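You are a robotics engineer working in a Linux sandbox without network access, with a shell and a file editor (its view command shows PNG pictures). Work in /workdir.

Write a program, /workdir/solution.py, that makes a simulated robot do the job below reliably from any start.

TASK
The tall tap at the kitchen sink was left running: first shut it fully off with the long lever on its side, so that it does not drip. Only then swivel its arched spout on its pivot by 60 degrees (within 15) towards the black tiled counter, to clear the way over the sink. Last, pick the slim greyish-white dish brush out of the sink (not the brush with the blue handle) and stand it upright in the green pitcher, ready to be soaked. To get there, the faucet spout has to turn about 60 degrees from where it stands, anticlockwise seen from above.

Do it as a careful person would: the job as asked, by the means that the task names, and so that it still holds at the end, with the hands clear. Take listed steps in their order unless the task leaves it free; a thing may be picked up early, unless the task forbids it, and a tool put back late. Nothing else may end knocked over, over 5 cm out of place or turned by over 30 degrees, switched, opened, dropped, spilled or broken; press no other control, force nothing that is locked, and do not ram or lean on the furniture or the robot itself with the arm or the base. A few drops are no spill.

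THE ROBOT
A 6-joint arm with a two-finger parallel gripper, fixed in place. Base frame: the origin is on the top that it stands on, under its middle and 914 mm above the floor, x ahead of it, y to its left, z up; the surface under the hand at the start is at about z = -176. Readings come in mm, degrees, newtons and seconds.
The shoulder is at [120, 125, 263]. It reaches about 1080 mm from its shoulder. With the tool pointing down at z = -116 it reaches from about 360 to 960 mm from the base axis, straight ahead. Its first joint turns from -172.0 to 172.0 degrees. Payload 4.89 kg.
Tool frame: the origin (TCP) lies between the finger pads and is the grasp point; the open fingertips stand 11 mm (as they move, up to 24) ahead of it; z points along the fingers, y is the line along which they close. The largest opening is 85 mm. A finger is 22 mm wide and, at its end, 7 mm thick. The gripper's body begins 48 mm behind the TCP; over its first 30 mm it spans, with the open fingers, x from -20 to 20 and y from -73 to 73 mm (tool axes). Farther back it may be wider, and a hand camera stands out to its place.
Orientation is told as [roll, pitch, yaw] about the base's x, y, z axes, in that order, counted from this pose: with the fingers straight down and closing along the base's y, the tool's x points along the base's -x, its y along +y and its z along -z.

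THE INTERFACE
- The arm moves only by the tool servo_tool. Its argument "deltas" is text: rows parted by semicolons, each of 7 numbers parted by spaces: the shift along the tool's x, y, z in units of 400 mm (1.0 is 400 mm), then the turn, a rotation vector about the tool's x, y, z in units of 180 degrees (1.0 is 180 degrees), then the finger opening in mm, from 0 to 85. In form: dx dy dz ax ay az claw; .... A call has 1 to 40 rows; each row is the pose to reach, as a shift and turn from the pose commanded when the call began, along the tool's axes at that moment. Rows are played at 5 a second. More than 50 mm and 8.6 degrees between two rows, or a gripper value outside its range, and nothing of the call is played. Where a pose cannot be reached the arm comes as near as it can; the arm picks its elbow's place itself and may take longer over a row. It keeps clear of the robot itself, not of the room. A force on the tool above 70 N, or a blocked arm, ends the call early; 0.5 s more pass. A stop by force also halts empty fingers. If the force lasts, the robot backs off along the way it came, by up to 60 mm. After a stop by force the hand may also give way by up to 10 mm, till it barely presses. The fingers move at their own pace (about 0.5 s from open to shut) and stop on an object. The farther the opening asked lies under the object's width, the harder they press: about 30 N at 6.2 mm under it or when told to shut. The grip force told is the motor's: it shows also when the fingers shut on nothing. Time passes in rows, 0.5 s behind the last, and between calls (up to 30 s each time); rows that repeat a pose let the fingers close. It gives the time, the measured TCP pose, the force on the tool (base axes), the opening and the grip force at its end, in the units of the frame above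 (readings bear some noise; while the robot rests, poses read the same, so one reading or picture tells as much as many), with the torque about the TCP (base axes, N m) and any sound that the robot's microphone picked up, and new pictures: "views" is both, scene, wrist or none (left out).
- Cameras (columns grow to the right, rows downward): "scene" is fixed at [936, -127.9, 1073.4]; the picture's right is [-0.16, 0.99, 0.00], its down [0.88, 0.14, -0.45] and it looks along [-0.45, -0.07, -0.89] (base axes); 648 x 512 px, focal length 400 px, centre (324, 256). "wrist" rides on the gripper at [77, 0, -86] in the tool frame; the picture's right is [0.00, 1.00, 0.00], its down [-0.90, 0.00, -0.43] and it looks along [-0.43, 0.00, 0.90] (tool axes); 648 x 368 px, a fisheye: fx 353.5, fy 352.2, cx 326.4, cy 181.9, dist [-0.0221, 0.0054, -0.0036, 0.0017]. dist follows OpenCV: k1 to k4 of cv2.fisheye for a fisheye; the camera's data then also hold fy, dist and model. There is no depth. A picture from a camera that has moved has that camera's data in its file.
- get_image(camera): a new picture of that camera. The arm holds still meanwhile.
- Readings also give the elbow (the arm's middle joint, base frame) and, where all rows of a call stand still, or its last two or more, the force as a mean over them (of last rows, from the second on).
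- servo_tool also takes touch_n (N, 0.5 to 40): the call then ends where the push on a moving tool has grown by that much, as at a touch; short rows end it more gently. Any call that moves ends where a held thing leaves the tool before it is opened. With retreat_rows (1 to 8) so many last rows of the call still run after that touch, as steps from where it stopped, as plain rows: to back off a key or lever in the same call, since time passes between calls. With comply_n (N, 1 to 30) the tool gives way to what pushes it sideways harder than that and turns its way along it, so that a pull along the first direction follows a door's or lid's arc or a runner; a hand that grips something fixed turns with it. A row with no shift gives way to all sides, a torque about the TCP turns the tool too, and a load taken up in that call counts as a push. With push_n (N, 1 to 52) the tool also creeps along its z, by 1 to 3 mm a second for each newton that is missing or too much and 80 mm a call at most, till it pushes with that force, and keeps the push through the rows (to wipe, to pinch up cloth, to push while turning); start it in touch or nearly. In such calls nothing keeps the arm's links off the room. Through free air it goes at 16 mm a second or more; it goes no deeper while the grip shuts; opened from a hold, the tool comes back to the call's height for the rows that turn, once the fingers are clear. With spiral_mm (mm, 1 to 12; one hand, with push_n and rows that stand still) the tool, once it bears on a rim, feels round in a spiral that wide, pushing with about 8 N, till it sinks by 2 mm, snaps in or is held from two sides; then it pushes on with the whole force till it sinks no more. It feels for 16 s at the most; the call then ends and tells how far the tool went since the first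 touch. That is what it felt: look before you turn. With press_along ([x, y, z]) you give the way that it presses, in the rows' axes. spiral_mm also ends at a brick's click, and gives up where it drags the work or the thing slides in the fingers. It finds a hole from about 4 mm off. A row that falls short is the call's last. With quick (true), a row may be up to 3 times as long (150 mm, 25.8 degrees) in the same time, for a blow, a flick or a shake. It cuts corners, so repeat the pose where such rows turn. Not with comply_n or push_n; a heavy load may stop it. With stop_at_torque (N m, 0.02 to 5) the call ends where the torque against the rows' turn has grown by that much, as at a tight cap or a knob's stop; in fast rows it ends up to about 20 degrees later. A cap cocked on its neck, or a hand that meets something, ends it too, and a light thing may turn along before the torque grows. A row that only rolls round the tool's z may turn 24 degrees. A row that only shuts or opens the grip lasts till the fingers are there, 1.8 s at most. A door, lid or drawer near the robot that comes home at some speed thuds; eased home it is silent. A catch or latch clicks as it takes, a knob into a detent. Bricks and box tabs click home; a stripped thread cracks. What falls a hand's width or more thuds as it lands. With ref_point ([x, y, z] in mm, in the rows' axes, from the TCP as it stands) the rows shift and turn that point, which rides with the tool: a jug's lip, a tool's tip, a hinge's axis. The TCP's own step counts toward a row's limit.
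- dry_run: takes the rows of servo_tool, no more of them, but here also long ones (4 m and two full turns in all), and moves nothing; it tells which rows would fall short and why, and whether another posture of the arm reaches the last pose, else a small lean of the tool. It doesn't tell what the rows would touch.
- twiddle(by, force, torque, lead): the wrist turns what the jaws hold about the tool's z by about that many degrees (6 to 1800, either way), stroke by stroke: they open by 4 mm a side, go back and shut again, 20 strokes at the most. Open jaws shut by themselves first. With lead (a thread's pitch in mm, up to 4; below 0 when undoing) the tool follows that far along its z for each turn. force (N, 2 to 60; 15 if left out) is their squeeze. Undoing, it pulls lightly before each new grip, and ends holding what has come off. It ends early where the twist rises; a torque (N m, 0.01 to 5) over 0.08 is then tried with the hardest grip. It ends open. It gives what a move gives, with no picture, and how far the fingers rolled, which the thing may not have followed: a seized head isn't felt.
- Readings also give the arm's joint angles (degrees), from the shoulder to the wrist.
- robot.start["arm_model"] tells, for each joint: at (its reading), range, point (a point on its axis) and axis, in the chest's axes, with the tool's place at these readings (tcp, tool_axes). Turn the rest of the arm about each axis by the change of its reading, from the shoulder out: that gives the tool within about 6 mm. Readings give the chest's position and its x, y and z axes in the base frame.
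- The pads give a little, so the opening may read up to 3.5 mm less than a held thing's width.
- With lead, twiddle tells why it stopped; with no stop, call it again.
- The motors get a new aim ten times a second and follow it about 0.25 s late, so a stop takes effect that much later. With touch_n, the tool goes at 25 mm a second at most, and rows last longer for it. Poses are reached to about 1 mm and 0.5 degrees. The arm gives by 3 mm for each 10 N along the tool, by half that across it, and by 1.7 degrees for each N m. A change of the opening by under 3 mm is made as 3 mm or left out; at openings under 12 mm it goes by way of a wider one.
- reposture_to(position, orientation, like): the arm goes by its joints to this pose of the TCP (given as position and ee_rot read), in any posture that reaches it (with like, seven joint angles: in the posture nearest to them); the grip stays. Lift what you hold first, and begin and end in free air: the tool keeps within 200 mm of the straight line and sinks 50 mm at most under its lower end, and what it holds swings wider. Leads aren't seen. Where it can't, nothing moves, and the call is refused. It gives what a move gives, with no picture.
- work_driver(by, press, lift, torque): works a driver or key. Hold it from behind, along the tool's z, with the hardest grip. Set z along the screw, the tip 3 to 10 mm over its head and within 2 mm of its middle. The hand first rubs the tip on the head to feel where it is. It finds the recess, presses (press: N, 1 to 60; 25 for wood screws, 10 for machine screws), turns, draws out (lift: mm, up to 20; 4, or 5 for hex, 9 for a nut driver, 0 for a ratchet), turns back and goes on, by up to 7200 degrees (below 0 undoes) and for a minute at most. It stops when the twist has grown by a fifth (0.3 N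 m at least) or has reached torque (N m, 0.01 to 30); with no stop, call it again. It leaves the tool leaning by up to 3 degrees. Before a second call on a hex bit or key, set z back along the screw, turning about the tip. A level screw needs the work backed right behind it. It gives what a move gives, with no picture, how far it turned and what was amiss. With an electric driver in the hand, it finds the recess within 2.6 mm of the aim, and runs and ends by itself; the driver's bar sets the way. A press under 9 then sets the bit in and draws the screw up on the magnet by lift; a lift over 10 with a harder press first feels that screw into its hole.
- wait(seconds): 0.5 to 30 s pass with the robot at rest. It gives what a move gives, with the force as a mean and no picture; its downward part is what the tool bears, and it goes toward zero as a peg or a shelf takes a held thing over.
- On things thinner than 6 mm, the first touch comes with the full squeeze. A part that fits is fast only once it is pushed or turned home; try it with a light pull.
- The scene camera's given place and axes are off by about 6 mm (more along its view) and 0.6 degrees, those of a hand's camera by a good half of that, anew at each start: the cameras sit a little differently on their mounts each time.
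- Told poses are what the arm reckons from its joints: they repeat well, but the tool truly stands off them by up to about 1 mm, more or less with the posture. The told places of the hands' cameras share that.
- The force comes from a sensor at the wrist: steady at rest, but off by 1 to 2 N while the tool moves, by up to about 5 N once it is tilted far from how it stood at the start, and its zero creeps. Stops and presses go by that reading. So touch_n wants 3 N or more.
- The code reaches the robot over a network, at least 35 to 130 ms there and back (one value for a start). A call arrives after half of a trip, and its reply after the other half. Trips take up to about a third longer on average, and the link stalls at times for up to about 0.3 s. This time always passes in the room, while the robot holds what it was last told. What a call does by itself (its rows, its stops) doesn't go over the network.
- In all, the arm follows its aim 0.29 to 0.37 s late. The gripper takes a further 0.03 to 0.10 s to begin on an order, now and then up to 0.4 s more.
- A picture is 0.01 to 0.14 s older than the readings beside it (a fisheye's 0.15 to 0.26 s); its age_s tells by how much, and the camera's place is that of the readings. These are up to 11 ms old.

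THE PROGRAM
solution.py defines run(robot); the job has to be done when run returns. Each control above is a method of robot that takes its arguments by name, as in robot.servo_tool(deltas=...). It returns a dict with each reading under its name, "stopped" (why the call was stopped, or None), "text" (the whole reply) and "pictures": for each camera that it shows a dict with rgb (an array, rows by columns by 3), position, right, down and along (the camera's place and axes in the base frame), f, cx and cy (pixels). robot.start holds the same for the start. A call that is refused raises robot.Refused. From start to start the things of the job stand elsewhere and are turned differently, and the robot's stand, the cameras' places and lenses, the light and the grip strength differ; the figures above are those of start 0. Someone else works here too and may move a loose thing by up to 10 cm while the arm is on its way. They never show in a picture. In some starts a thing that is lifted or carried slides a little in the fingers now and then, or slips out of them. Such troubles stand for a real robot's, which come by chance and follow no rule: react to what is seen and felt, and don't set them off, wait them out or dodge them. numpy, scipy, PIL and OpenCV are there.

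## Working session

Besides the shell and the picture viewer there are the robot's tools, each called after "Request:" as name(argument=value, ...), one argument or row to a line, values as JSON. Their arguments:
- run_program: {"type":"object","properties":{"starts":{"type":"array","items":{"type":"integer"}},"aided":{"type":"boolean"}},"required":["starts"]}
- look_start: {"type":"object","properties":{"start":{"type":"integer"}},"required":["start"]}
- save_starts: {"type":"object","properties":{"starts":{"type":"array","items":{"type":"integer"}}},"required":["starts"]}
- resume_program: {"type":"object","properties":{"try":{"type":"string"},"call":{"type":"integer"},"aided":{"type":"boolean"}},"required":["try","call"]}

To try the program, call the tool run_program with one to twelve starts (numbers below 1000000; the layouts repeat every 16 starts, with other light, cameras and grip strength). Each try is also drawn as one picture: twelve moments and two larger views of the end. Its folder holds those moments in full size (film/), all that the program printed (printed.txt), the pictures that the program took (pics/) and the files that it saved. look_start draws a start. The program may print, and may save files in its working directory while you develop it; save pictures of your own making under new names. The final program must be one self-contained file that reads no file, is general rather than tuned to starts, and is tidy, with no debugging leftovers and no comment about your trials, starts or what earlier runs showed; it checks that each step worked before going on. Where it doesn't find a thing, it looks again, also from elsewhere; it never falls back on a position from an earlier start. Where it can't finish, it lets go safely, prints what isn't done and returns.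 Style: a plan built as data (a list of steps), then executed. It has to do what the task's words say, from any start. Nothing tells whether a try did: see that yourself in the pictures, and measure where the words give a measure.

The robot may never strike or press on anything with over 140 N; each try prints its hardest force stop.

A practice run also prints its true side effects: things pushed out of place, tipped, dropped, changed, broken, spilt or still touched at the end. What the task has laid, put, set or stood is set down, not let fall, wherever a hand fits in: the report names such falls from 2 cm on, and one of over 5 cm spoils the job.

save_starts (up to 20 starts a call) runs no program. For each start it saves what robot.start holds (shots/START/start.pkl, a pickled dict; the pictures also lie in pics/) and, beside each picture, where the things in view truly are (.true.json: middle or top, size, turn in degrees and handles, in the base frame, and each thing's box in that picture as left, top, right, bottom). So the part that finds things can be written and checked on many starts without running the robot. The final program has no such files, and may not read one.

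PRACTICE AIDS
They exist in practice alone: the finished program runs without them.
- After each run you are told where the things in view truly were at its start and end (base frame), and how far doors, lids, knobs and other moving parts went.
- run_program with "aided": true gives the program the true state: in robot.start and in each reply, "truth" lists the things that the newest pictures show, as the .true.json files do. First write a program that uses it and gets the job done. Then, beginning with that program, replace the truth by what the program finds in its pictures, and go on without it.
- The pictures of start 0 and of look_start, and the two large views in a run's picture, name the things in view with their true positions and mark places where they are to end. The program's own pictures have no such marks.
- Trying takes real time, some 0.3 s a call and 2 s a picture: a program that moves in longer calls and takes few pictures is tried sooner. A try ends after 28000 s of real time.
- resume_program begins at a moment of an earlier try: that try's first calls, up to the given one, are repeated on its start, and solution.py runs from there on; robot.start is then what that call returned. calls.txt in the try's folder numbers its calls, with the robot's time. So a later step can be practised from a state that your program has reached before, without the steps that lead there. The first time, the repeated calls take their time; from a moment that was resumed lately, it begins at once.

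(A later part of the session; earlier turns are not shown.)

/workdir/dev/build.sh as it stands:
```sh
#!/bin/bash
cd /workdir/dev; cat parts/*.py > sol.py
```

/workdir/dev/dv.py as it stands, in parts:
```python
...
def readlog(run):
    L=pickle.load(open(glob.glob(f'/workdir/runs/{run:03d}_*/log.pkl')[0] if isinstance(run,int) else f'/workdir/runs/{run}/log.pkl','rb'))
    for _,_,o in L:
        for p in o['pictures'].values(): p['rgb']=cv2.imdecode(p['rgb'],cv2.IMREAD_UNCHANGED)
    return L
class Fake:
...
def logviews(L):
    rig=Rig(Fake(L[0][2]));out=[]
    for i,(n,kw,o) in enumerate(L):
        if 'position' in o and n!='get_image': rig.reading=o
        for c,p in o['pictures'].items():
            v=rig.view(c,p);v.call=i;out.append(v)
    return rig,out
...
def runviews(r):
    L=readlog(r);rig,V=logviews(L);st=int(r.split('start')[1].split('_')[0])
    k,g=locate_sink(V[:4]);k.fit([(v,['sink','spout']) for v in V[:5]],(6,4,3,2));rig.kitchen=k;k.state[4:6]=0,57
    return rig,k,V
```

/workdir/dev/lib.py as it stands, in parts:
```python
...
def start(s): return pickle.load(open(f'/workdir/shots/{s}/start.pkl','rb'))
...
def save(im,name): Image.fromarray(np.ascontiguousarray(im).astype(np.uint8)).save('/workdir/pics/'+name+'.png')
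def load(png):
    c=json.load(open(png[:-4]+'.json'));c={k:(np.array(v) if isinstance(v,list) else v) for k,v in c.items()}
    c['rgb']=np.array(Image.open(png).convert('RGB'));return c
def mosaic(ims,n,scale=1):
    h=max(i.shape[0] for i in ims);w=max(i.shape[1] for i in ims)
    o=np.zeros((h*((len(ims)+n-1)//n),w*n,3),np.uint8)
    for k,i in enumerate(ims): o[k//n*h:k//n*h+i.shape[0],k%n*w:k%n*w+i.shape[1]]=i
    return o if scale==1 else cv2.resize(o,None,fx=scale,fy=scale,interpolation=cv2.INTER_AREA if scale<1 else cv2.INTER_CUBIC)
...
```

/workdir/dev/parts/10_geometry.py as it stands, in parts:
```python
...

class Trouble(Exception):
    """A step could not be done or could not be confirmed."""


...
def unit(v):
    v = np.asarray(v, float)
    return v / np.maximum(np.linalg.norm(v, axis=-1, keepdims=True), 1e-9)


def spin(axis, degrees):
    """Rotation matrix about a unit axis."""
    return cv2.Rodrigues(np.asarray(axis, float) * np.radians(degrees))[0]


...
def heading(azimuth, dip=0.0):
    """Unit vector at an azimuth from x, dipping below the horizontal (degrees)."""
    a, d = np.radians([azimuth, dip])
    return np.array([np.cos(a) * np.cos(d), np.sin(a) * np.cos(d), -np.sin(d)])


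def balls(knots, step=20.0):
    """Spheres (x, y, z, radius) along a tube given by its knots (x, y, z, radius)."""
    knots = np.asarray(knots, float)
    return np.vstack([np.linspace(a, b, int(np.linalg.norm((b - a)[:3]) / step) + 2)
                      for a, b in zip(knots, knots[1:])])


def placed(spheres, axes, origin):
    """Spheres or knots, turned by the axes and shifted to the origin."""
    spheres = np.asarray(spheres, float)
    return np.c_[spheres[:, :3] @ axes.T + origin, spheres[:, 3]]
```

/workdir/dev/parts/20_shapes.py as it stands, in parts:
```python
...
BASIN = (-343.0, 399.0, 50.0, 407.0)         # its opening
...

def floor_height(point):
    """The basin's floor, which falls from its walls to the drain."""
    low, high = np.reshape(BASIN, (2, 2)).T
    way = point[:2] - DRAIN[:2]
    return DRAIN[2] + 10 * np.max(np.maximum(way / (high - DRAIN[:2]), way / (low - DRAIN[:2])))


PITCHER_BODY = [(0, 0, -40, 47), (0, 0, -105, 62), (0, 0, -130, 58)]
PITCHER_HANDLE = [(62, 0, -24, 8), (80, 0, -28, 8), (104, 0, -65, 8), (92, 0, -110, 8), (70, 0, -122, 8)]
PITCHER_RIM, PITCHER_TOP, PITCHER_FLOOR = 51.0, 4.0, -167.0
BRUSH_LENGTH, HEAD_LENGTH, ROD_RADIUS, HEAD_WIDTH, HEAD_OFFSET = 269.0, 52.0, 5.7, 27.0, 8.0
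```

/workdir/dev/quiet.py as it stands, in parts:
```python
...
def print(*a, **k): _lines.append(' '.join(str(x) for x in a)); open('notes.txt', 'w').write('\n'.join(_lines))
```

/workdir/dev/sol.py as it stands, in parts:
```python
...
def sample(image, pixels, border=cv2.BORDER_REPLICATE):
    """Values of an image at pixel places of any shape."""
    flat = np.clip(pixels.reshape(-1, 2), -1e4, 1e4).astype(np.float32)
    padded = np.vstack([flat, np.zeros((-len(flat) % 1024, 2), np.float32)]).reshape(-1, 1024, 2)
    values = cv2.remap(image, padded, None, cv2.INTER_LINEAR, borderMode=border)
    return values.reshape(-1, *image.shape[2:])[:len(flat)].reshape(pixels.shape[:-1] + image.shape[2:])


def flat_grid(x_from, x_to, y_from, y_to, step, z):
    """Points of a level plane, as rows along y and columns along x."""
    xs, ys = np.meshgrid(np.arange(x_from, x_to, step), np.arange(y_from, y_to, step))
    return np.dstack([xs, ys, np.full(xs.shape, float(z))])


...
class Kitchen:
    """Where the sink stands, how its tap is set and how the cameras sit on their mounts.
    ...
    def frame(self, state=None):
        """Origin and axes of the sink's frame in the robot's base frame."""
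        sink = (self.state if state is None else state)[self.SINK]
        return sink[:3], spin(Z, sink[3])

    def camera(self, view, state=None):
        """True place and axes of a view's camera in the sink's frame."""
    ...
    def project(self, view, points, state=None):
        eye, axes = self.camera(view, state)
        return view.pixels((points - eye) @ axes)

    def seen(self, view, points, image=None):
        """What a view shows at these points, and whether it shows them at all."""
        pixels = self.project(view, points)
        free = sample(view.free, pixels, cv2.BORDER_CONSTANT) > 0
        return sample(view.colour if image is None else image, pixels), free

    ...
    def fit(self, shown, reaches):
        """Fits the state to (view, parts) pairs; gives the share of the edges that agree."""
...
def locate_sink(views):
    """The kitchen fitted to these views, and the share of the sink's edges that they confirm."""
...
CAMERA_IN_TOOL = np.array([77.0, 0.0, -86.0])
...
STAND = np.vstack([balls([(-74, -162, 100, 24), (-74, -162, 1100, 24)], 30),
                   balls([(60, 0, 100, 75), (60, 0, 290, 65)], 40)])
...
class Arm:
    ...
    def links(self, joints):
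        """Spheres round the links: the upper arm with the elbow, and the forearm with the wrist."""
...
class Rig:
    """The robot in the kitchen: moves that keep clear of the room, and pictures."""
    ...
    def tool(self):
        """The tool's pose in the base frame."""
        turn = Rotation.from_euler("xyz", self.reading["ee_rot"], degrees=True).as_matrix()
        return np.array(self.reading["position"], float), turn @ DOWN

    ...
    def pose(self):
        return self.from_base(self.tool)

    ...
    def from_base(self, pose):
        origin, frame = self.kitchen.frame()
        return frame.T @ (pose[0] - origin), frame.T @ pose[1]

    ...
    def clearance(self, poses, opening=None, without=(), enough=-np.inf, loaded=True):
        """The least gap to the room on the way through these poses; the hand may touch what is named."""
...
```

View /workdir/pics/m.png

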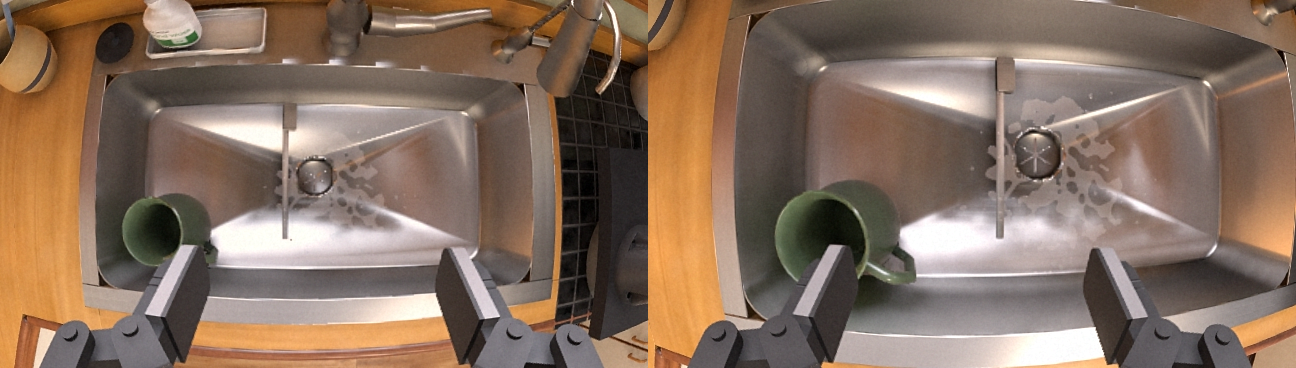

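View /workdir/runs/010_start22/film.png

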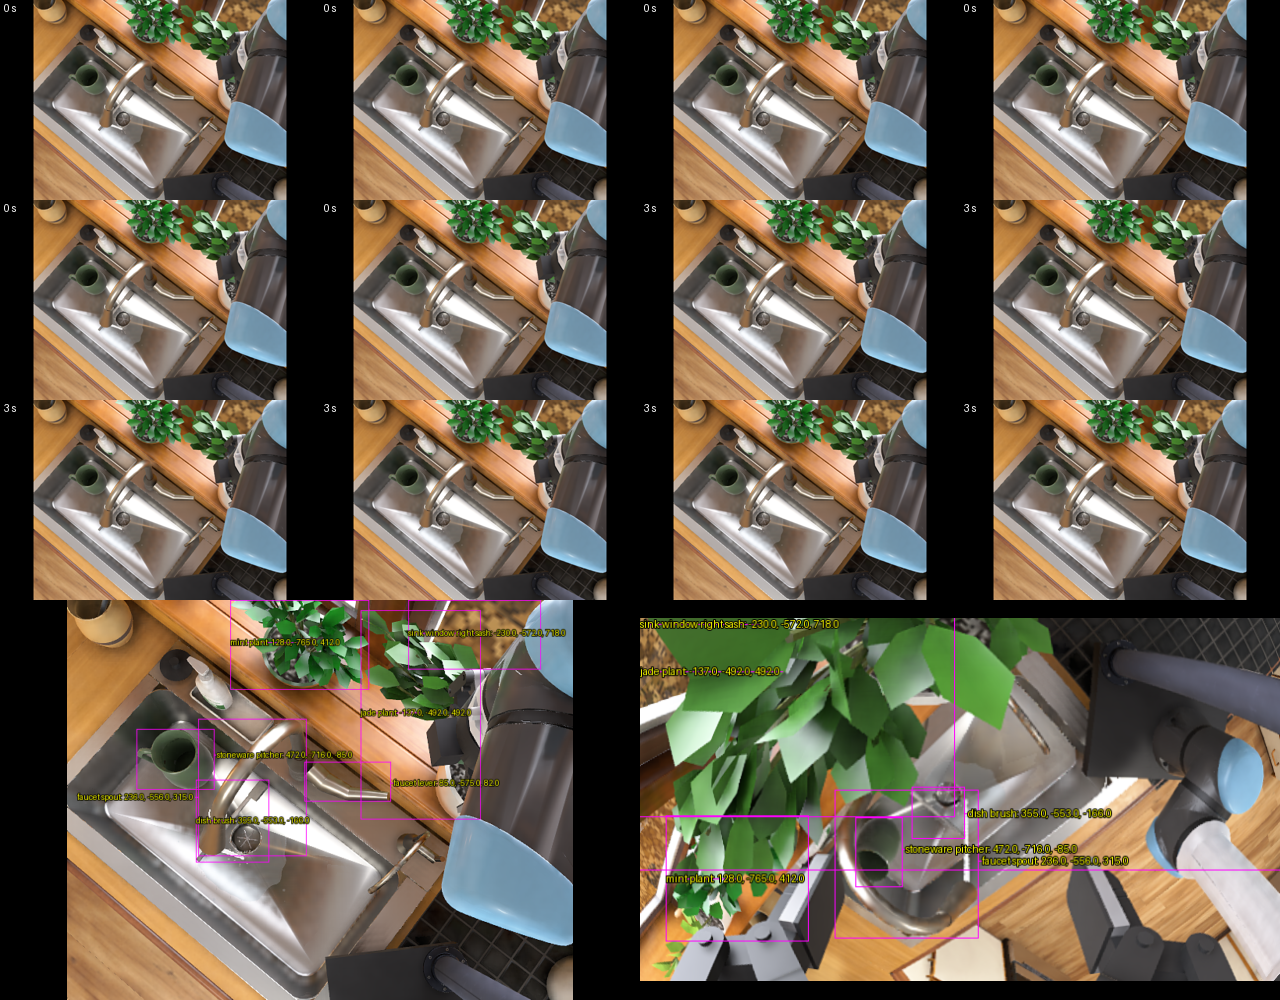

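```bash
cd /workdir/dev; cat > r2.py <<'E'
from dv import *
for s in lib.ALL:
    d=lib.start(s);rig=Rig(Fake(d));fr=lib.frame(s);rig.kitchen=Kitchen(fr[0],fr[1],np.degrees(fr[2]))
    up,lo=rig.arm.links(rig.joints);m=STAND[:35]
    g=lambda S:(cdist(S[:,:3],m[:,:3])-m[:,3]-S[:,3:]).min()
    print(s,rig.pose[0],rig.joints,'mast %.0f %.0f'%(g(up),g(lo)),'room %.0f'%rig.clearance([rig.pose]),np.array(d['pictures']['scene']['position']))
E
python r2.py
```

```text
0 [-138.2  341.7  590.3] [-25.5  -9.4  76.9  67.5  90.  -25.6] mast 121 147 room 147 [ 936.  -127.9 1073.4]
1 [-319.4  132.4  593.7] [-71.  -18.5  82.9  64.4  89.9 -71. ] mast 219 123 room 64 [ 317.5  -32.9 1081.6]
2 [-253.3   78.1  542.4] [-64.5  -9.3  84.2  74.9  90.  -64.5] mast 163 134 room 9 [ 803.9 -340.7 1091.5]
3 [-134.7  306.1  597. ] [-29.8  -7.8  74.5  66.6  90.1 -29.7] mast 124 150 room 150 [ 751.7  -53.5 1112.4]
4 [-114.4  370.6  543.4] [-20.4  -8.6  83.5  75.   90.  -20.5] mast 115 142 room 142 [1091.9    8.3 1412.9]
5 [-142.8  405.9  535. ] [-66.9 -10.3  86.2  75.9  90.  -66.7] mast 170 130 room 130 [ 269.7 -452.5 1161. ]
6 [-240.1  676.3  532.4] [-17.6 -13.3  88.8  75.5  90.  -17.6] mast 112 138 room 138 [ 662.6 -660.1 1129.4]
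7 [-352.3   99.9  633. ] [-78.2 -15.2  74.2  59.   89.9 -78.2] mast 210 108 room 31 [ 317.2  -53.9 1150.4]
8 [-225.9  447.2  611. ] [-14.1 -19.5  80.6  60.9  89.9 -14.2] mast 113 133 room 133 [ 460.4 -224.6 1159.5]
9 [-222.8  116.2  532.1] [-58.2 -10.2  86.5  76.3  90.  -58.2] mast 161 142 room 47 [ 865.8  -88.8 1070. ]
10 [-135.5  391.5  599. ] [-18.6  -9.   75.2  66.3  90.  -18.7] mast 113 140 room 140 [ 395.3 -244.9 1118. ]
11 [-262.6   67.1  555.9] [-66.4  -8.6  81.6  73.   90.  -66.4] mast 162 131 room -2 [ 783.4 -210.9 1146.1]
12 [-361.1   92.1  634.7] [-80.  -14.9  73.7  58.8  89.9 -79.9] mast 209 103 room 23 [ 776.3 -208.3 1207.8]
13 [-147.   287.5  586. ] [-33.   -9.5  77.7  68.2  90.  -33. ] mast 130 152 room 152 [ 374.1 -395.  1114.7]
14 [-176.3  122.5  547.9] [-52.5  -5.3  80.   74.8  90.  -52.5] mast 138 148 room 54 [ 819.5  100.3 1414.6]
15 [-313.6  140.2  636.7] [-69.5 -15.8  74.   58.2  90.  -69.5] mast 202 126 room 71 [ 775.2   18.2 1144.5]
16 [-378.4   78.5  635.1] [-83.3 -14.4  73.2  58.7  90.  -83.2] mast 210 96 room 10 [ 311.8  -16.7 1171.3]
17 [-178.3  359.7  530.6] [-25.7 -17.7  92.2  74.4  90.  -25.7] mast 135 147 room 147 [ 413.2 -133.5 1125.1]
18 [-138.   482.   587.9] [-5.9 -8.6 76.6 68.  90.  -5.9] mast 99 126 room 126 [ 348.5  -83.5 1108.1]
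19 [-429.3   46.4  630.4] [-92.3 -13.7  73.6  59.9  90.  -92.3] mast 213 70 room -22 [ 490.5  -49.5 1225.3]
20 [-147.   221.9  607.8] [-40.5  -5.5  70.9  65.4  90.  -40.4] mast 131 154 room 153 [ 824.5 -172.4 1150.2]
21 [-287.9  720.8  533.1] [-18.5 -13.6  89.   75.4  90.1 -18.7] mast 114 139 room 139 [ 564.1 -537.8 1230.1]
22 [-244.4  -14.5  640.2] [-116.6    3.    57.2   60.2   90.  -116.6] mast 104 -8 room -51 [ 144.1 -361.8 1158.4]
23 [-152.8  516.   542. ] [ -1.1 -11.3  85.9  74.6  90.   -1. ] mast 87 114 room 114 [ 998.1  -64.  1415.2]
24 [-137.4  352.1  612.8] [-24.1  -8.2  72.3  64.   90.  -24. ] mast 119 146 room 146 [ 861.3  -50.1 1083.6]
25 [-100.9  457.   552.7] [-8.7 -5.7 79.6 73.7 89.9 -8.6] mast 108 135 room 135 [ 432.9 -260.3 1123.3]
26 [-104.8  389.1  533.7] [-17.6  -7.6  84.1  76.5  90.1 -17.5] mast 112 139 room 139 [ 767.4 -252.  1111.7]
27 [-391.7   69.1  596.6] [-85.7 -16.7  81.2  64.5  90.  -85.7] mast 226 89 room 0 [ 363.2 -219.  1194.9]
28 [-226.9  452.1  610.9] [-13.1 -19.6  80.7  61.1  90.  -13.1] mast 110 131 room 131 [ 337.8 -208.5 1139.2]
29 [-230.4  471.   615.8] [ -9.7 -19.2  79.6  60.4  90.   -9.7] mast 102 125 room 126 [ 502.9  -81.2 1178.6]
30 [-177.1  196.9  573.2] [-45.9  -9.6  79.8  70.2  90.  -46. ] mast 145 152 room 128 [ 411.9 -237.8 1123.5]
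31 [-72.  231.1 553.8] [-33.8   1.1  73.   74.3  90.1 -34. ] mast 127 154 room 154 [ 808.8 -265.2 1129.3]
37 [-199.2  153.2  602.9] [-98.9  -2.2  68.5  66.3  90.  -99. ] mast 140 51 room 51 [ 499.2 -775.8 1124.2]
38 [-239.7  676.4  532.3] [-17.6 -13.3  88.8  75.5  90.  -17.6] mast 112 138 room 138 [ 482.5 -524.2 1197.9]
53 [-223.7  427.4  630.1] [-68.7 -16.3  75.4  59.1  90.  -68.7] mast 204 127 room 127 [ 592.9 -822.7 1112.2]
54 [-66.1 357.3 571.1] [-65.4  -5.3  76.4  71.2  90.  -65.4] mast 146 133 room 133 [ 768.6 -626.2 1403.6]
```

```bash
cd /workdir/dev; cat h1.py; cat > r3.py <<'E'
from dv import *
ims=[]
for r in('010_start10','010_start13','009_start7'):
    L=readlog(r);rig,V=logviews(L);W=[v for v in V if v.name=='wrist']
    print(len(W),[v.call for v in W])
    ims+=[W[i].rgb for i in(10,11,14,16)]
lib.save(lib.mosaic(ims,4,.6),'m')
L=readlog('010_start12')
for i,(n,kw,o) in enumerate(L):
    if n=='get_image' and 'wrist' in o['pictures']:
        p=o['pictures']['wrist'];rig=Rig(Fake(L[0][2]));rig.reading=[x[2] for x in L[:i] if x[0]!='get_image'][-1]
        print(i,np.array(p['position'])-(rig.tool[0]+rig.tool[1]@CAMERA_IN_TOOL),p.get('age_s'),[k for k in o if k not in('text','pictures')][:6])
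E
python r3.py
```

```text
from dv import *
def widths(k,v,rig,xs=np.arange(18,86,4.),z0=18,al=15):
    p,R=rig.from_base(v.tool);out=[]
    eye=(k.camera(v)[0]-p)@R
    for x in xs:
        ys=np.arange(-12,12.01,.1);P=np.stack([np.full_like(ys,x),ys,np.full_like(ys,z0+x*np.tan(np.radians(al)))],1)
        prof=np.mean([k.seen(v,(P+[dx,0,dx*.27])@R.T+p)[0] for dx in np.arange(-2,2.1,.5)],0)
        g=np.linalg.norm((prof[6:]-prof[:-6])*[1,1,1.2],axis=1);y=ys[3:-3];e=[]
        for m in((y<-3)&(y>-9),(y>3)&(y<9)):
            i=np.argmax(g*m);w=g[i-4:i+5]**3;e.append(w@y[i-4:i+5]/w.sum())
        out.append(e)
    return np.array(out),eye
if __name__=='__main__':
  rig,k,V=runviews(sys.argv[1]);np.set_printoptions(precision=1)
  for v in V:
    if v.name=='wrist' and v.call in map(int,sys.argv[2:]):
        e,eye=widths(k,v,rig);print(v.call,e[:,1]-e[:,0],'mid',e.mean(1)[[0,-1]],eye)
22 [0, 2, 5, 7, 15, 18, 20, 22, 30, 32, 34, 36, 40, 42, 44, 47, 49, 52, 55, 58, 60, 63]
22 [0, 2, 5, 7, 15, 18, 20, 22, 30, 32, 34, 36, 40, 42, 44, 47, 49, 52, 55, 58, 60, 63]
22 [0, 2, 5, 7, 15, 18, 20, 22, 30, 32, 34, 36, 40, 42, 44, 47, 49, 52, 55, 58, 60, 63]
3 [-0.7  0.4 -0. ] 0.214 ['stopped', 'taken']
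6 [-1.1  0.7 -0.6] 0.211 ['stopped', 'taken']
8 [-0.8  0.6  0.1] 0.213 ['stopped', 'taken']
16 [-0.8  0.6  0.1] 0.228 ['stopped', 'taken']
19 [-1.   0.7 -0.1] 0.224 ['stopped', 'taken']
21 [-1.1  0.5 -0.3] 0.221 ['stopped', 'taken']
23 [-0.9  0.6  0.1] 0.21 ['stopped', 'taken']
31 [-1.   1.  -0.2] 0.215 ['stopped', 'taken']
33 [-0.8  0.7 -0.4] 0.221 ['stopped', 'taken']
```

View /workdir/pics/m.png

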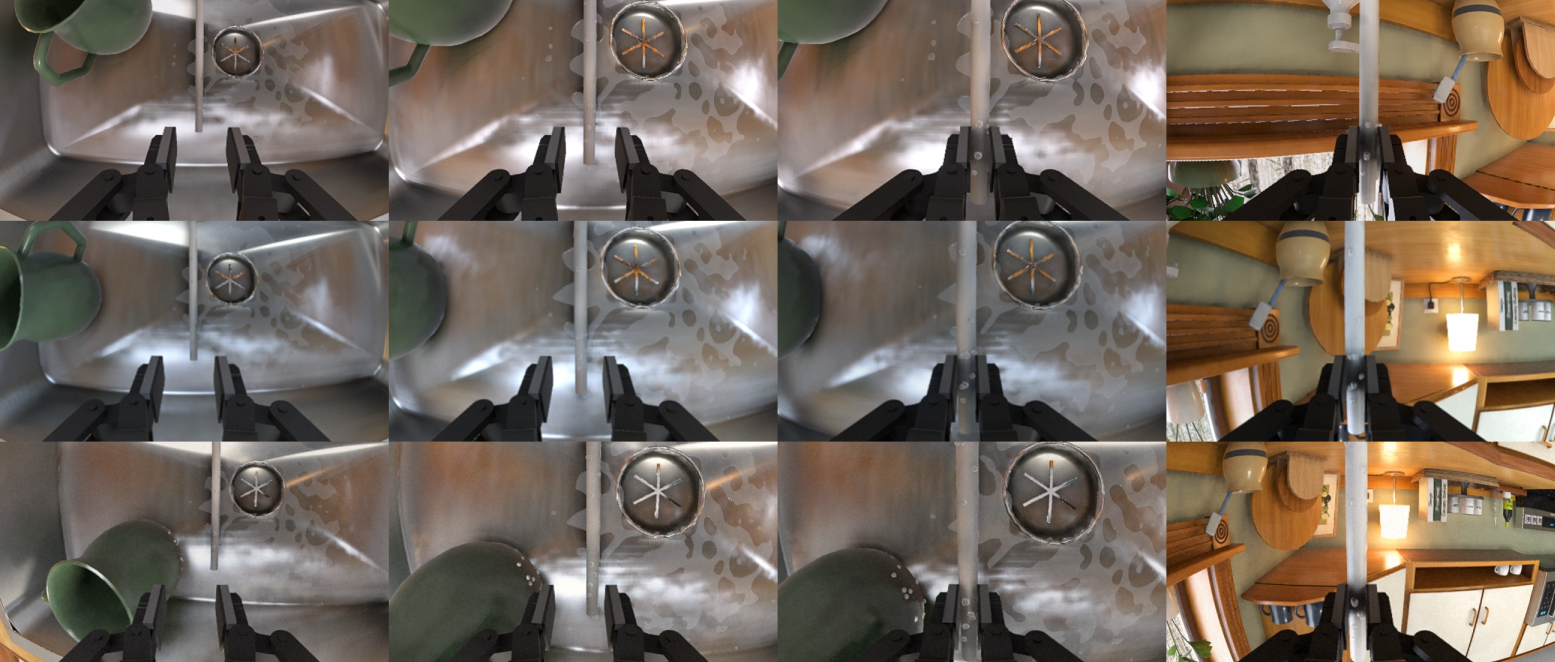

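```bash
cd /workdir/dev; cat > r4.py <<'E'
from dv import *
import os
from multiprocessing import Pool
cv2.setNumThreads(1)
RUNS=[os.path.basename(os.path.dirname(p)) for p in sorted(glob.glob('/workdir/runs/0[01][089]_*/log.pkl')) if os.path.getsize(p)>3e6 and not p.startswith('/workdir/runs/000')]
def one(r):
    L=readlog(r);rig,V=logviews(L);st=int(r.split('start')[1].split('_')[0]);fr=lib.frame(st)
    e=lambda k:k.state[:6]-[fr[0],fr[1],0,np.degrees(fr[2]),45,0]
    k,g=locate_sink(V[:4]);s=f'{r} {g:.2f} {e(k)[:4]}'
    S=[(v,['sink','spout']) for v in V[:4]]+[(V[4],['sink','spout','lever'])]
    g=k.fit(S,(6,4,3,2));s+=f' | {g:.2f} {e(k)}'
    g=k.fit(S,(8,6,4,3,2,2));s+=f' | {g:.2f} {e(k)} {k.state[6:12]}'
    return s
if __name__=='__main__':
    with Pool(2) as p: print('\n'.join(p.map(one,RUNS)))
E
OMP_NUM_THREADS=1 python r4.py
```

```text
008_start0 0.94 [5.6 1.1 1.  0.1] | 0.85 [ 0.2  0.7  0.2 -0.  -0.1  0.2] | 0.85 [ 0.2  0.7  0.2 -0.  -0.1  0.2] [-3.8 -0.3 -3.2  0.2 -0.1  0.1]
009_start1 0.88 [-0.1  1.4  1.1 -0.1] | 0.80 [-0.1  1.4  0.4 -0.2  0.5  0.2] | 0.80 [-0.1  1.4  0.3 -0.2  0.5  0.2] [-1.2 -4.5 -6.7  0.2  0.  -0.1]
009_start2 0.89 [-0.5  0.3  1.5  0.2] | 0.81 [0.3 0.2 0.2 0.1 0.2 0.2] | 0.81 [0.3 0.2 0.2 0.1 0.1 0.2] [ 0.5  1.  -1.7 -0.1 -0.   0.1]
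009_start3 0.89 [-3.5  1.1  0.6 -0.1] | 0.80 [-1.3  0.2 -0.1 -0.1  0.5 -0.1] | 0.79 [-1.3  0.2 -0.1 -0.1  0.5 -0.1] [ 2.2 -0.9 -2.4 -0.2 -0.2  0. ]
009_start4 0.92 [ 5.5  1.1  1.  -0. ] | 0.82 [-0.4 -0.   0.7 -0.1  0.3  0. ] | 0.82 [-0.5 -0.   0.7 -0.1  0.3  0. ] [-3.3  4.   5.2  0.2 -0.1 -0.2]
009_start6 0.81 [-0.5  0.2 -0.3  0. ] | 0.72 [-0.5  0.   0.1  0.1 -0.2 -0.1] | 0.72 [-0.6  0.   0.1  0.1 -0.2 -0.1] [ 3.   1.9  2.8  0.2  0.1 -0. ]
009_start7 0.87 [ 1.9 -0.5  1.1 -0.2] | 0.82 [ 0.   0.7  0.7 -0.2  0.   0.2] | 0.81 [ 0.   0.7  0.6 -0.2  0.1  0.2] [ 3.3 -6.3 -3.   0.3  0.2  0. ]
009_start8 0.93 [-0.1  2.3  0.1  0.1] | 0.84 [ 0.7  2.8 -0.5  0.2  0.6  0.1] | 0.84 [ 0.7  2.9 -0.5  0.2  0.6  0.1] [-1.2  0.  -7.6 -0.   0.1  0.1]
009_start9 0.89 [-0.9  2.9  0.9 -0.1] | 0.79 [ 0.4  0.3 -0.  -0.1  0.5  0.3] | 0.78 [ 0.4  0.2 -0.  -0.1  0.4  0.3] [-2.3  1.6 -2.  -0.2 -0.2 -0. ]
010_start10 0.93 [-0.1  1.2 -0.  -0.1] | 0.78 [ 0.2 -1.3  0.9 -0.1  0.6  0.3] | 0.78 [ 0.2 -1.3  0.9 -0.1  0.6  0.3] [-3.3  3.  -2.7 -0.3 -0.2 -0.3]
010_start11 0.91 [0.5 0.7 1.5 0.1] | 0.82 [ 0.5  0.8  0.5  0.  -0.1  0.3] | 0.81 [ 0.5  0.8  0.5  0.  -0.1  0.3] [-1.2 -0.3  5.3  0.1  0.1 -0.1]
010_start12 0.80 [-0.3 -7.8  0.6 -0.5] | 0.71 [-0.2 -2.4 -0.2 -0.5 -1.3 -0. ] | 0.71 [-0.2 -2.3 -0.2 -0.5 -1.1 -0. ] [ 1.6 -3.  -1.1  0.   0.3 -0. ]
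010_start13 0.90 [ 3.2 -3.7  1.6  0. ] | 0.82 [ 0.3 -0.7  0.2  0.  -0.6 -0. ] | 0.82 [ 0.3 -0.7  0.2  0.  -0.6 -0. ] [ 4.5 -1.3 -1.1  0.4  0.3  0.1]
010_start14 0.85 [-0.2 -0.3  0.7 -0.3] | 0.81 [ 0.3 -0.7  0.6 -0.2  0.6  0.3] | 0.81 [ 0.2 -0.7  0.6 -0.2  0.6  0.3] [ 3.7  1.5 -1.9  0.   0.  -0. ]
010_start15 0.90 [ 1.8 -1.8  1.6  0.1] | 0.79 [-0.3 -0.7 -0.   0.  -1.1 -0.1] | 0.79 [-0.3 -0.7 -0.   0.  -1.  -0.1] [ 3.3 -1.8 -2.   0.3  0.2  0. ]
010_start21 0.86 [ 2.4 -0.8 -0.5  0.1] | 0.81 [-0.3  0.2  0.2  0.  -0.8 -0.1] | 0.81 [-0.3  0.2  0.2  0.  -0.8 -0.1] [ 2.7  3.9 -1.7  0.4 -0.1  0.1]
```

```bash
cd /workdir/dev; cat > cache.py <<'E'
from dv import *
import os
from multiprocessing import Pool
cv2.setNumThreads(1)
RUNS=[os.path.basename(os.path.dirname(p)) for p in sorted(glob.glob('/workdir/runs/0[01][089]_*/log.pkl')) if os.path.getsize(p)>3e6 and not p.startswith('/workdir/runs/000')]
def one(r):
    rig,k,V=runviews(r);return r,k.state
if __name__=='__main__':
    with Pool(2) as p: pickle.dump(dict(p.map(one,RUNS)),open('states.pkl','wb'))
E
OMP_NUM_THREADS=1 python cache.py; cat >> dv.py <<'E'
def cached(r):
    L=readlog(r);rig,V=logviews(L);rig.kitchen.state=pickle.load(open('states.pkl','rb'))[r];return rig,rig.kitchen,V,L
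OLD=list(pickle.load(open('/workdir/dev/states.pkl','rb')))
E
cat > r5.py <<'E'
from dv import *
rows=[[],[],[]]
for r in OLD:
    rig,k,V,L=cached(r);W=[v for v in V if v.name=='wrist']
    if len(W)<20: continue
    print(r,len(W),end='; ')
    for row,i in zip(rows,(14,15,16)): row.append(W[i].rgb[180:368,290:375])
lib.save(lib.mosaic(sum(rows,[]),len(rows[0]),1.3),'m')
E
python r5.py
```

```text
008_start0 22; 009_start1 22; 009_start2 22; 009_start3 22; 009_start4 22; 009_start6 22; 009_start7 22; 009_start8 22; 009_start9 22; 010_start10 22; 010_start11 22; 010_start13 22; 010_start14 22; 010_start15 22; 
```

View /workdir/pics/m.png

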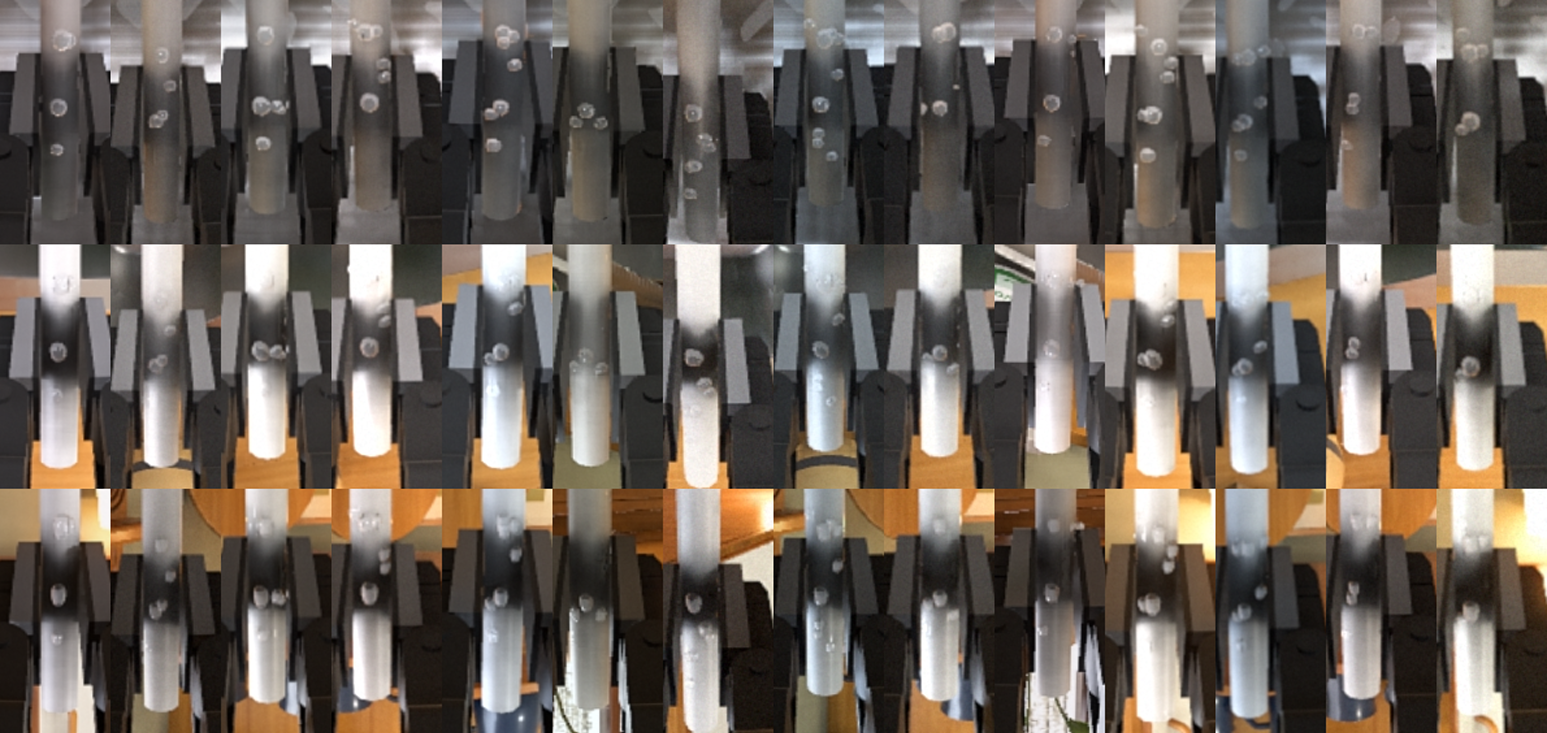

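```bash
cd /workdir/dev; cat > parts/35_things.py <<'E'
# ---------------------------------------------------------------- the pitcher and the brush

class Pitcher:
    """The green pitcher: where its axis stands, and spheres round it and its handle."""

    def __init__(self, centre, handle_turns):
        self.centre = np.array([*centre[:2], 0.0])
        rim = [(*((PITCHER_RIM - 7) * heading(a) + (PITCHER_TOP - 8) * Z), 9) for a in range(0, 360, 12)]
        handles = [placed(balls(PITCHER_HANDLE, 10), spin(Z, turn), 0.0) for turn in handle_turns]
        self.spheres = placed(np.vstack([rim, balls(PITCHER_BODY), *handles]), np.eye(3), self.centre)


def greenness(view):
    """From -1 to 1: how much greener each pixel is than steel or wood."""
    red, green, blue = np.moveaxis(cv2.GaussianBlur(view.rgb, (0, 0), 1.0), 2, 0)
    return np.clip(((green - np.maximum(red, blue)) / (green + 12) - 0.06) / 0.05, -1, 1)


def find_pitcher(kitchen, views):
    """The pitcher in the basin, found by its round green rim, or None if these views do not show it."""
    greens, ring = [greenness(view) for view in views], np.array([heading(a) for a in range(0, 360, 8)])
    centres = flat_grid(BASIN[0] + 50, BASIN[1] - 50, BASIN[2] + 50, BASIN[3] - 50, 4.0, PITCHER_TOP)
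    for gap in (4.0, 2.2):
        centres, edges, count = centres.reshape(-1, 1, 3), 0.0, 0.0
        for view, green in zip(views, greens):
            (inside, free), (outside, _) = (kitchen.seen(view, centres + (PITCHER_RIM + side) * ring)
                                            for side in (-gap, gap))
            change = np.linalg.norm((inside - outside) * [0.6, 1.0, 1.2], axis=2)
            on_pitcher = kitchen.seen(view, centres + (PITCHER_RIM - 5) * ring, green)[0] > 0
            edges = edges + np.sum(np.tanh(change / 25) * on_pitcher * free, axis=1)
            count = count + free.sum(axis=1)
        score = edges / np.maximum(count, 0.75 * len(ring))
        centre = centres[np.argmax(score), 0] * [1, 1, 0]
        centres = centre + flat_grid(-6, 6.1, -6, 6.1, 1.0, PITCHER_TOP)
    note('pitcher %.2f' % score.max(), centre)
    if score.max() < 0.5:
        return None

    turns = np.arange(0, 360, 6)
    handles = np.array([placed(balls(PITCHER_HANDLE, 6), spin(Z, turn), centre)[:, :3] for turn in turns])
    likely = np.ones(len(turns))
    for view, green in zip(views, greens):
        values, free = kitchen.seen(view, handles, cv2.dilate(green, np.ones((5, 5))))
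        likely = np.minimum(likely, np.where(free, values, 1.0).mean(axis=1))
    return Pitcher(centre, turns[likely > likely.max() - 0.3])


class Brush:
    """The brush as the line from the tail of its rod to the end of its head, which sits a little aside."""

    def __init__(self, tail, direction, aside):
        self.tail, self.direction, self.aside = np.asarray(tail, float), unit(direction), aside

    @classmethod
    def lying(cls, tail, direction, aside=np.zeros(3)):
        """The brush on the basin's floor, from its place and direction as seen from above."""
        tip = tail + BRUSH_LENGTH * direction
        tail, tip = (np.r_[end[:2], floor_height(end) + lift] for end, lift in ((tail, ROD_RADIUS), (tip, 12)))
        return cls(tail, tip - tail, aside)

    def seen_from(self, pose):
        """The same brush in the frame of this pose."""
        position, axes = pose
        return Brush((self.tail - position) @ axes, self.direction @ axes, self.aside @ axes)

    def carried_by(self, pose):
        """The brush, so far given in the frame of this pose, in the frame that the pose is given in."""
        position, axes = pose
        return Brush(position + axes @ self.tail, axes @ self.direction, axes @ self.aside)

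    def at(self, distance):
        return self.tail + distance * self.direction

    @property
    def tip(self):
        return self.at(BRUSH_LENGTH) + self.aside

    @property
    def spheres(self):
        neck = BRUSH_LENGTH - HEAD_LENGTH
        return np.vstack([balls([(*self.at(3), 6), (*self.at(neck), 6)], 10),
                          balls([(*self.at(neck + 10) + self.aside, 15), (*self.tip - 12 * self.direction, 15)], 10)])


def shade(view):
    """The picture's brightness and tints in a form that does not depend on the light's strength."""
    colour = cv2.GaussianBlur(view.colour, (0, 0), 0.6)
    level = colour[..., :1] + 20
    return np.dstack([np.log(level), colour[..., 1:] / level * np.float32([0.5, 1.0])])


def find_brush(kitchen, view):
    """The brush lying in the basin, or None if this view does not show it clearly.

    The view is redrawn as a map of the floor, which is searched at all turns for a long pair
    of edges with a box at one end.
    """
    step, margin = 1.5, 30
    grid = flat_grid(BASIN[0] - margin, BASIN[1] + margin, BASIN[2] - margin, BASIN[3] + margin, step, -171)
    floor, free = kitchen.seen(view, grid, shade(view)[..., ::2].copy())
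    dx, dy = (cv2.Sobel(floor, -1, *order) * np.float32(free / 8)[..., None] for order in ((1, 0), (0, 1)))
    height, width = grid.shape[:2]
    neck, offsets, found = BRUSH_LENGTH - HEAD_LENGTH, (-HEAD_OFFSET, 0, HEAD_OFFSET), []

    def mean(image, long, wide):
        return cv2.blur(image, (round(long / step) | 1, round(wide / step) | 1))

    def at(image, along, across):
        return np.roll(image, (-round(across / step), -round(along / step)), axis=(0, 1))

    for angle in np.arange(0, 180, 1.5):
        cos, sin, _ = np.float32(heading(angle))
        size = np.int32([abs(cos) * width + sin * height, sin * width + abs(cos) * height])
        to_grid = np.array([[cos, -sin], [sin, cos]])
        to_grid = np.c_[to_grid, np.array([width, height]) / 2 - to_grid @ size / 2]
        sides, ends = (cv2.warpAffine(np.tanh(cv2.magnitude(*cv2.split(slope)) / 0.035), to_grid, tuple(size),
                                      flags=cv2.INTER_LINEAR | cv2.WARP_INVERSE_MAP)
                       for slope in (cos * dy - sin * dx, cos * dx + sin * dy))
        pair = np.minimum(at(sides, 0, ROD_RADIUS), at(sides, 0, -ROD_RADIUS))
        rod = mean(pair - 0.25 * (at(sides, 0, 13) + at(sides, 0, -13)) - 0.7 * mean(ends, 1, 6), neck - 8, 1)
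        long_side, short_side = mean(sides, HEAD_LENGTH - 8, 3), mean(ends, 3, HEAD_WIDTH - 6)
        box = ((at(long_side, 0, HEAD_WIDTH / 2) + at(long_side, 0, -HEAD_WIDTH / 2)
                + at(short_side, HEAD_LENGTH / 2, 0) + at(short_side, -HEAD_LENGTH / 2, 0)) / 4
               - mean(sides + ends, HEAD_LENGTH - 14, HEAD_WIDTH - 14))
        boxes = np.array([at(box, 0, offset) for offset in offsets])
        box, cut_off, goes_on = boxes.max(axis=0), mean(ends, 3, 7), mean(pair, 30, 1)
        for sign in (1, -1):
            head = at(box, sign * BRUSH_LENGTH / 2, 0)
            score = (np.minimum(rod, head) + 0.4 * (rod + head) + 0.2 * at(cut_off, -sign * neck / 2, 0)
                     - 0.25 * at(goes_on, -sign * (neck / 2 + 22), 0))
            _, top, _, (column, row) = cv2.minMaxLoc(score)
            middle = grid[0, 0] + np.r_[to_grid @ [column, row, 1] * step, 0]
            offset = offsets[np.argmax(boxes[:, row, (column + round(sign * BRUSH_LENGTH / 2 / step)) % size[0]])]
            brush = Brush.lying(middle - sign * neck / 2 * heading(angle), sign * heading(angle),
                                offset * heading(angle + 90))
            if in_basin(brush.tail) and in_basin(brush.tip):
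                found.append((top, brush))
    score, brush = max(found, key=lambda item: item[0], default=(0.0, None))
    note('brush %.2f' % score, brush.tail, brush.direction * 100, 'next %.2f' % max([s for s, b in found if np.linalg.norm(b.tail - brush.tail) > 40], default=0))
    return brush if score > 0.55 else None


def contrast(kitchen, view, points, outwards):
    """How strongly a view changes across these points, in the outward directions."""
    image, pixels = shade(view), kitchen.project(view, points)
    across = unit(kitchen.project(view, points + outwards) - pixels)
    return np.linalg.norm(sample(image, pixels + across) - sample(image, pixels - across), axis=-1)


def clearest_rod(kitchen, view, points, directions, stations):
    """Which of these lines has the rod's two edges beside it, and how clearly (0 to 1).

    Each line is given by a point and a direction; the stations are distances from that point.
    """
    middle = points[:, None] + np.asarray(stations, float)[:, None] * directions[:, None]
    side = unit(np.cross(directions[:, None], middle - kitchen.camera(view)[0]))
    sides = np.stack([side, -side], axis=2)
    edges = contrast(kitchen, view, middle[:, :, None] + ROD_RADIUS * sides, sides)
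    best = np.argmax(np.mean(edges / (edges.max(axis=0) + 0.05), axis=(1, 2)))
    return best, np.tanh(np.median(edges[best], axis=0) / 0.1).mean()


def tail_shift(kitchen, view, brush, shifts):
    """By which of these rising shifts the rod's end lies beyond the brush's tail, and how clearly."""
    facing = kitchen.camera(view)[0] - brush.tail
    facing = unit(facing - np.dot(facing, brush.direction) * brush.direction)
    arc = np.array([ROD_RADIUS * spin(brush.direction, angle) @ facing for angle in range(-45, 46, 15)])
    points = brush.tail - shifts[:, None, None] * brush.direction + arc
    edge = np.median(contrast(kitchen, view, points, -brush.direction), axis=1)
    earlier = np.maximum.accumulate(np.r_[np.zeros(8), edge[:-8]])
    score = edge / (edge + 0.1) - earlier / (earlier + 0.1)
    return shifts[np.argmax(score)], score.max()


def refind_lying_brush(kitchen, view, brush):
    """The brush from a close view of its tail half, or None if it no longer lies where it lay."""
    across = unit(np.cross(Z, brush.direction))
    offsets, turns = (grid.reshape(-1, 1) for grid in np.meshgrid(np.arange(-7, 7.1, 0.25), np.arange(-3, 3.1, 0.25)))
    points, directions = brush.at(70) + offsets * across, unit(brush.direction + np.radians(turns) * across)
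    best, clarity = clearest_rod(kitchen, view, points, directions, np.arange(-50, 51, 4))
    brush = Brush(points[best] - 70 * directions[best], directions[best], brush.aside)
    shift, sureness = tail_shift(kitchen, view, brush, np.arange(-12, 12.1, 0.5))
    note('lying %.2f %.2f' % (clarity, sureness), offsets[best], turns[best], shift)
    return Brush(brush.at(-shift), brush.direction, brush.aside) if clarity > 0.6 and sureness > 0.2 else None


def measure_held_brush(kitchen, view, pose, held):
    """The brush in the tool's frame, after it may have swung or slid between the pads; None if unclear.

    The rod's width in the picture tells how far it has swung away from the hand camera.
    """
    position, axes = pose
    pinch = held.at(-held.tail[0] / held.direction[0]) * Z
    offsets, swings, skews = (grid.reshape(-1, 1) for grid in np.meshgrid(
        np.arange(-1.5, 1.6, 0.25), np.radians(np.arange(-20, 50, 1.0)), np.arange(-0.03, 0.031, 0.005)))
    points, directions = pinch + offsets * Y, unit(np.cos(swings) * X + np.sin(swings) * Z + skews * Y)
    best, clarity = clearest_rod(kitchen, view, position + points @ axes.T, directions @ axes.T, np.arange(24, 86, 3))
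    length = np.linalg.norm(held.tail - pinch)
    held = Brush(points[best] - length * directions[best], directions[best], held.aside)
    shift, sureness = tail_shift(kitchen, view, held.carried_by(pose), np.arange(22 - length, 8, 0.5))
    note('held %.2f %.2f' % (clarity, sureness), np.degrees(swings[best]), offsets[best], skews[best] * 100, length + shift)
    return Brush(held.at(-shift * (sureness > 0.2)), held.direction, held.aside) if clarity > 0.6 else None


E
python - <<'E'
p='/workdir/dev/parts/20_shapes.py';s=open(p).read()
s=s.replace('''def floor_height(point):''','''def in_basin(point):
    return BASIN[0] < point[0] < BASIN[1] and BASIN[2] < point[1] < BASIN[3]


def floor_height(point):''')
open(p,'w').write(s)
p='/workdir/dev/parts/10_geometry.py';s=open(p).read()
s=s.replace('''class Trouble(''','''def note(*a): print(*a)


class Trouble(''')
open(p,'w').write(s)
E
sh build.sh; cat > r6.py <<'E'
from dv import *
out=[];sol.note=lambda *a:out.append(' '.join(str(x) for x in a))
for r in OLD:
    rig,k,V,L=cached(r);W=[v for v in V if v.name=='wrist']
    if len(W)<20: continue
    out.clear();find_brush(k,W[7]);b=find_brush(k,W[8]);print(r,' | '.join(out));out.clear()
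    refind_lying_brush(k,W[9],b);b2=refind_lying_brush(k,W[10],b) or b;refind_lying_brush(k,W[11],b2)
    for d in([25,0,0],[-18,10,0],[0,30,0],[0,-30,0]): refind_lying_brush(k,W[10],Brush(b.tail+d,b.direction,b.aside))
    print('   ',' | '.join(o[6:] for o in out));out.clear()
    h=b2.seen_from(rig.from_base(W[13].tool))
    for i in(13,14,15,16,17,18): measure_held_brush(k,W[i],rig.from_base(W[i].tool),h)
    print('   ',h.tail,np.degrees(np.arcsin(h.direction)),' | '.join(o[5:] for o in out))
E
python r6.py
```

```text
Traceback (most recent call last):
  File "/workdir/dev/r6.py", line 6, in <module>
    out.clear();find_brush(k,W[7]);b=find_brush(k,W[8]);print(r,' | '.join(out));out.clear()
                ~~~~~~~~~~^^^^^^^^
  File "/workdir/dev/sol.py", line 537, in find_brush
    note('brush %.2f' % score, brush.tail, brush.direction * 100, 'next %.2f' % max([s for s, b in found if np.linalg.norm(b.tail - brush.tail) > 40], default=0))
                               ^^^^^^^^^^
AttributeError: 'NoneType' object has no attribute 'tail'
```

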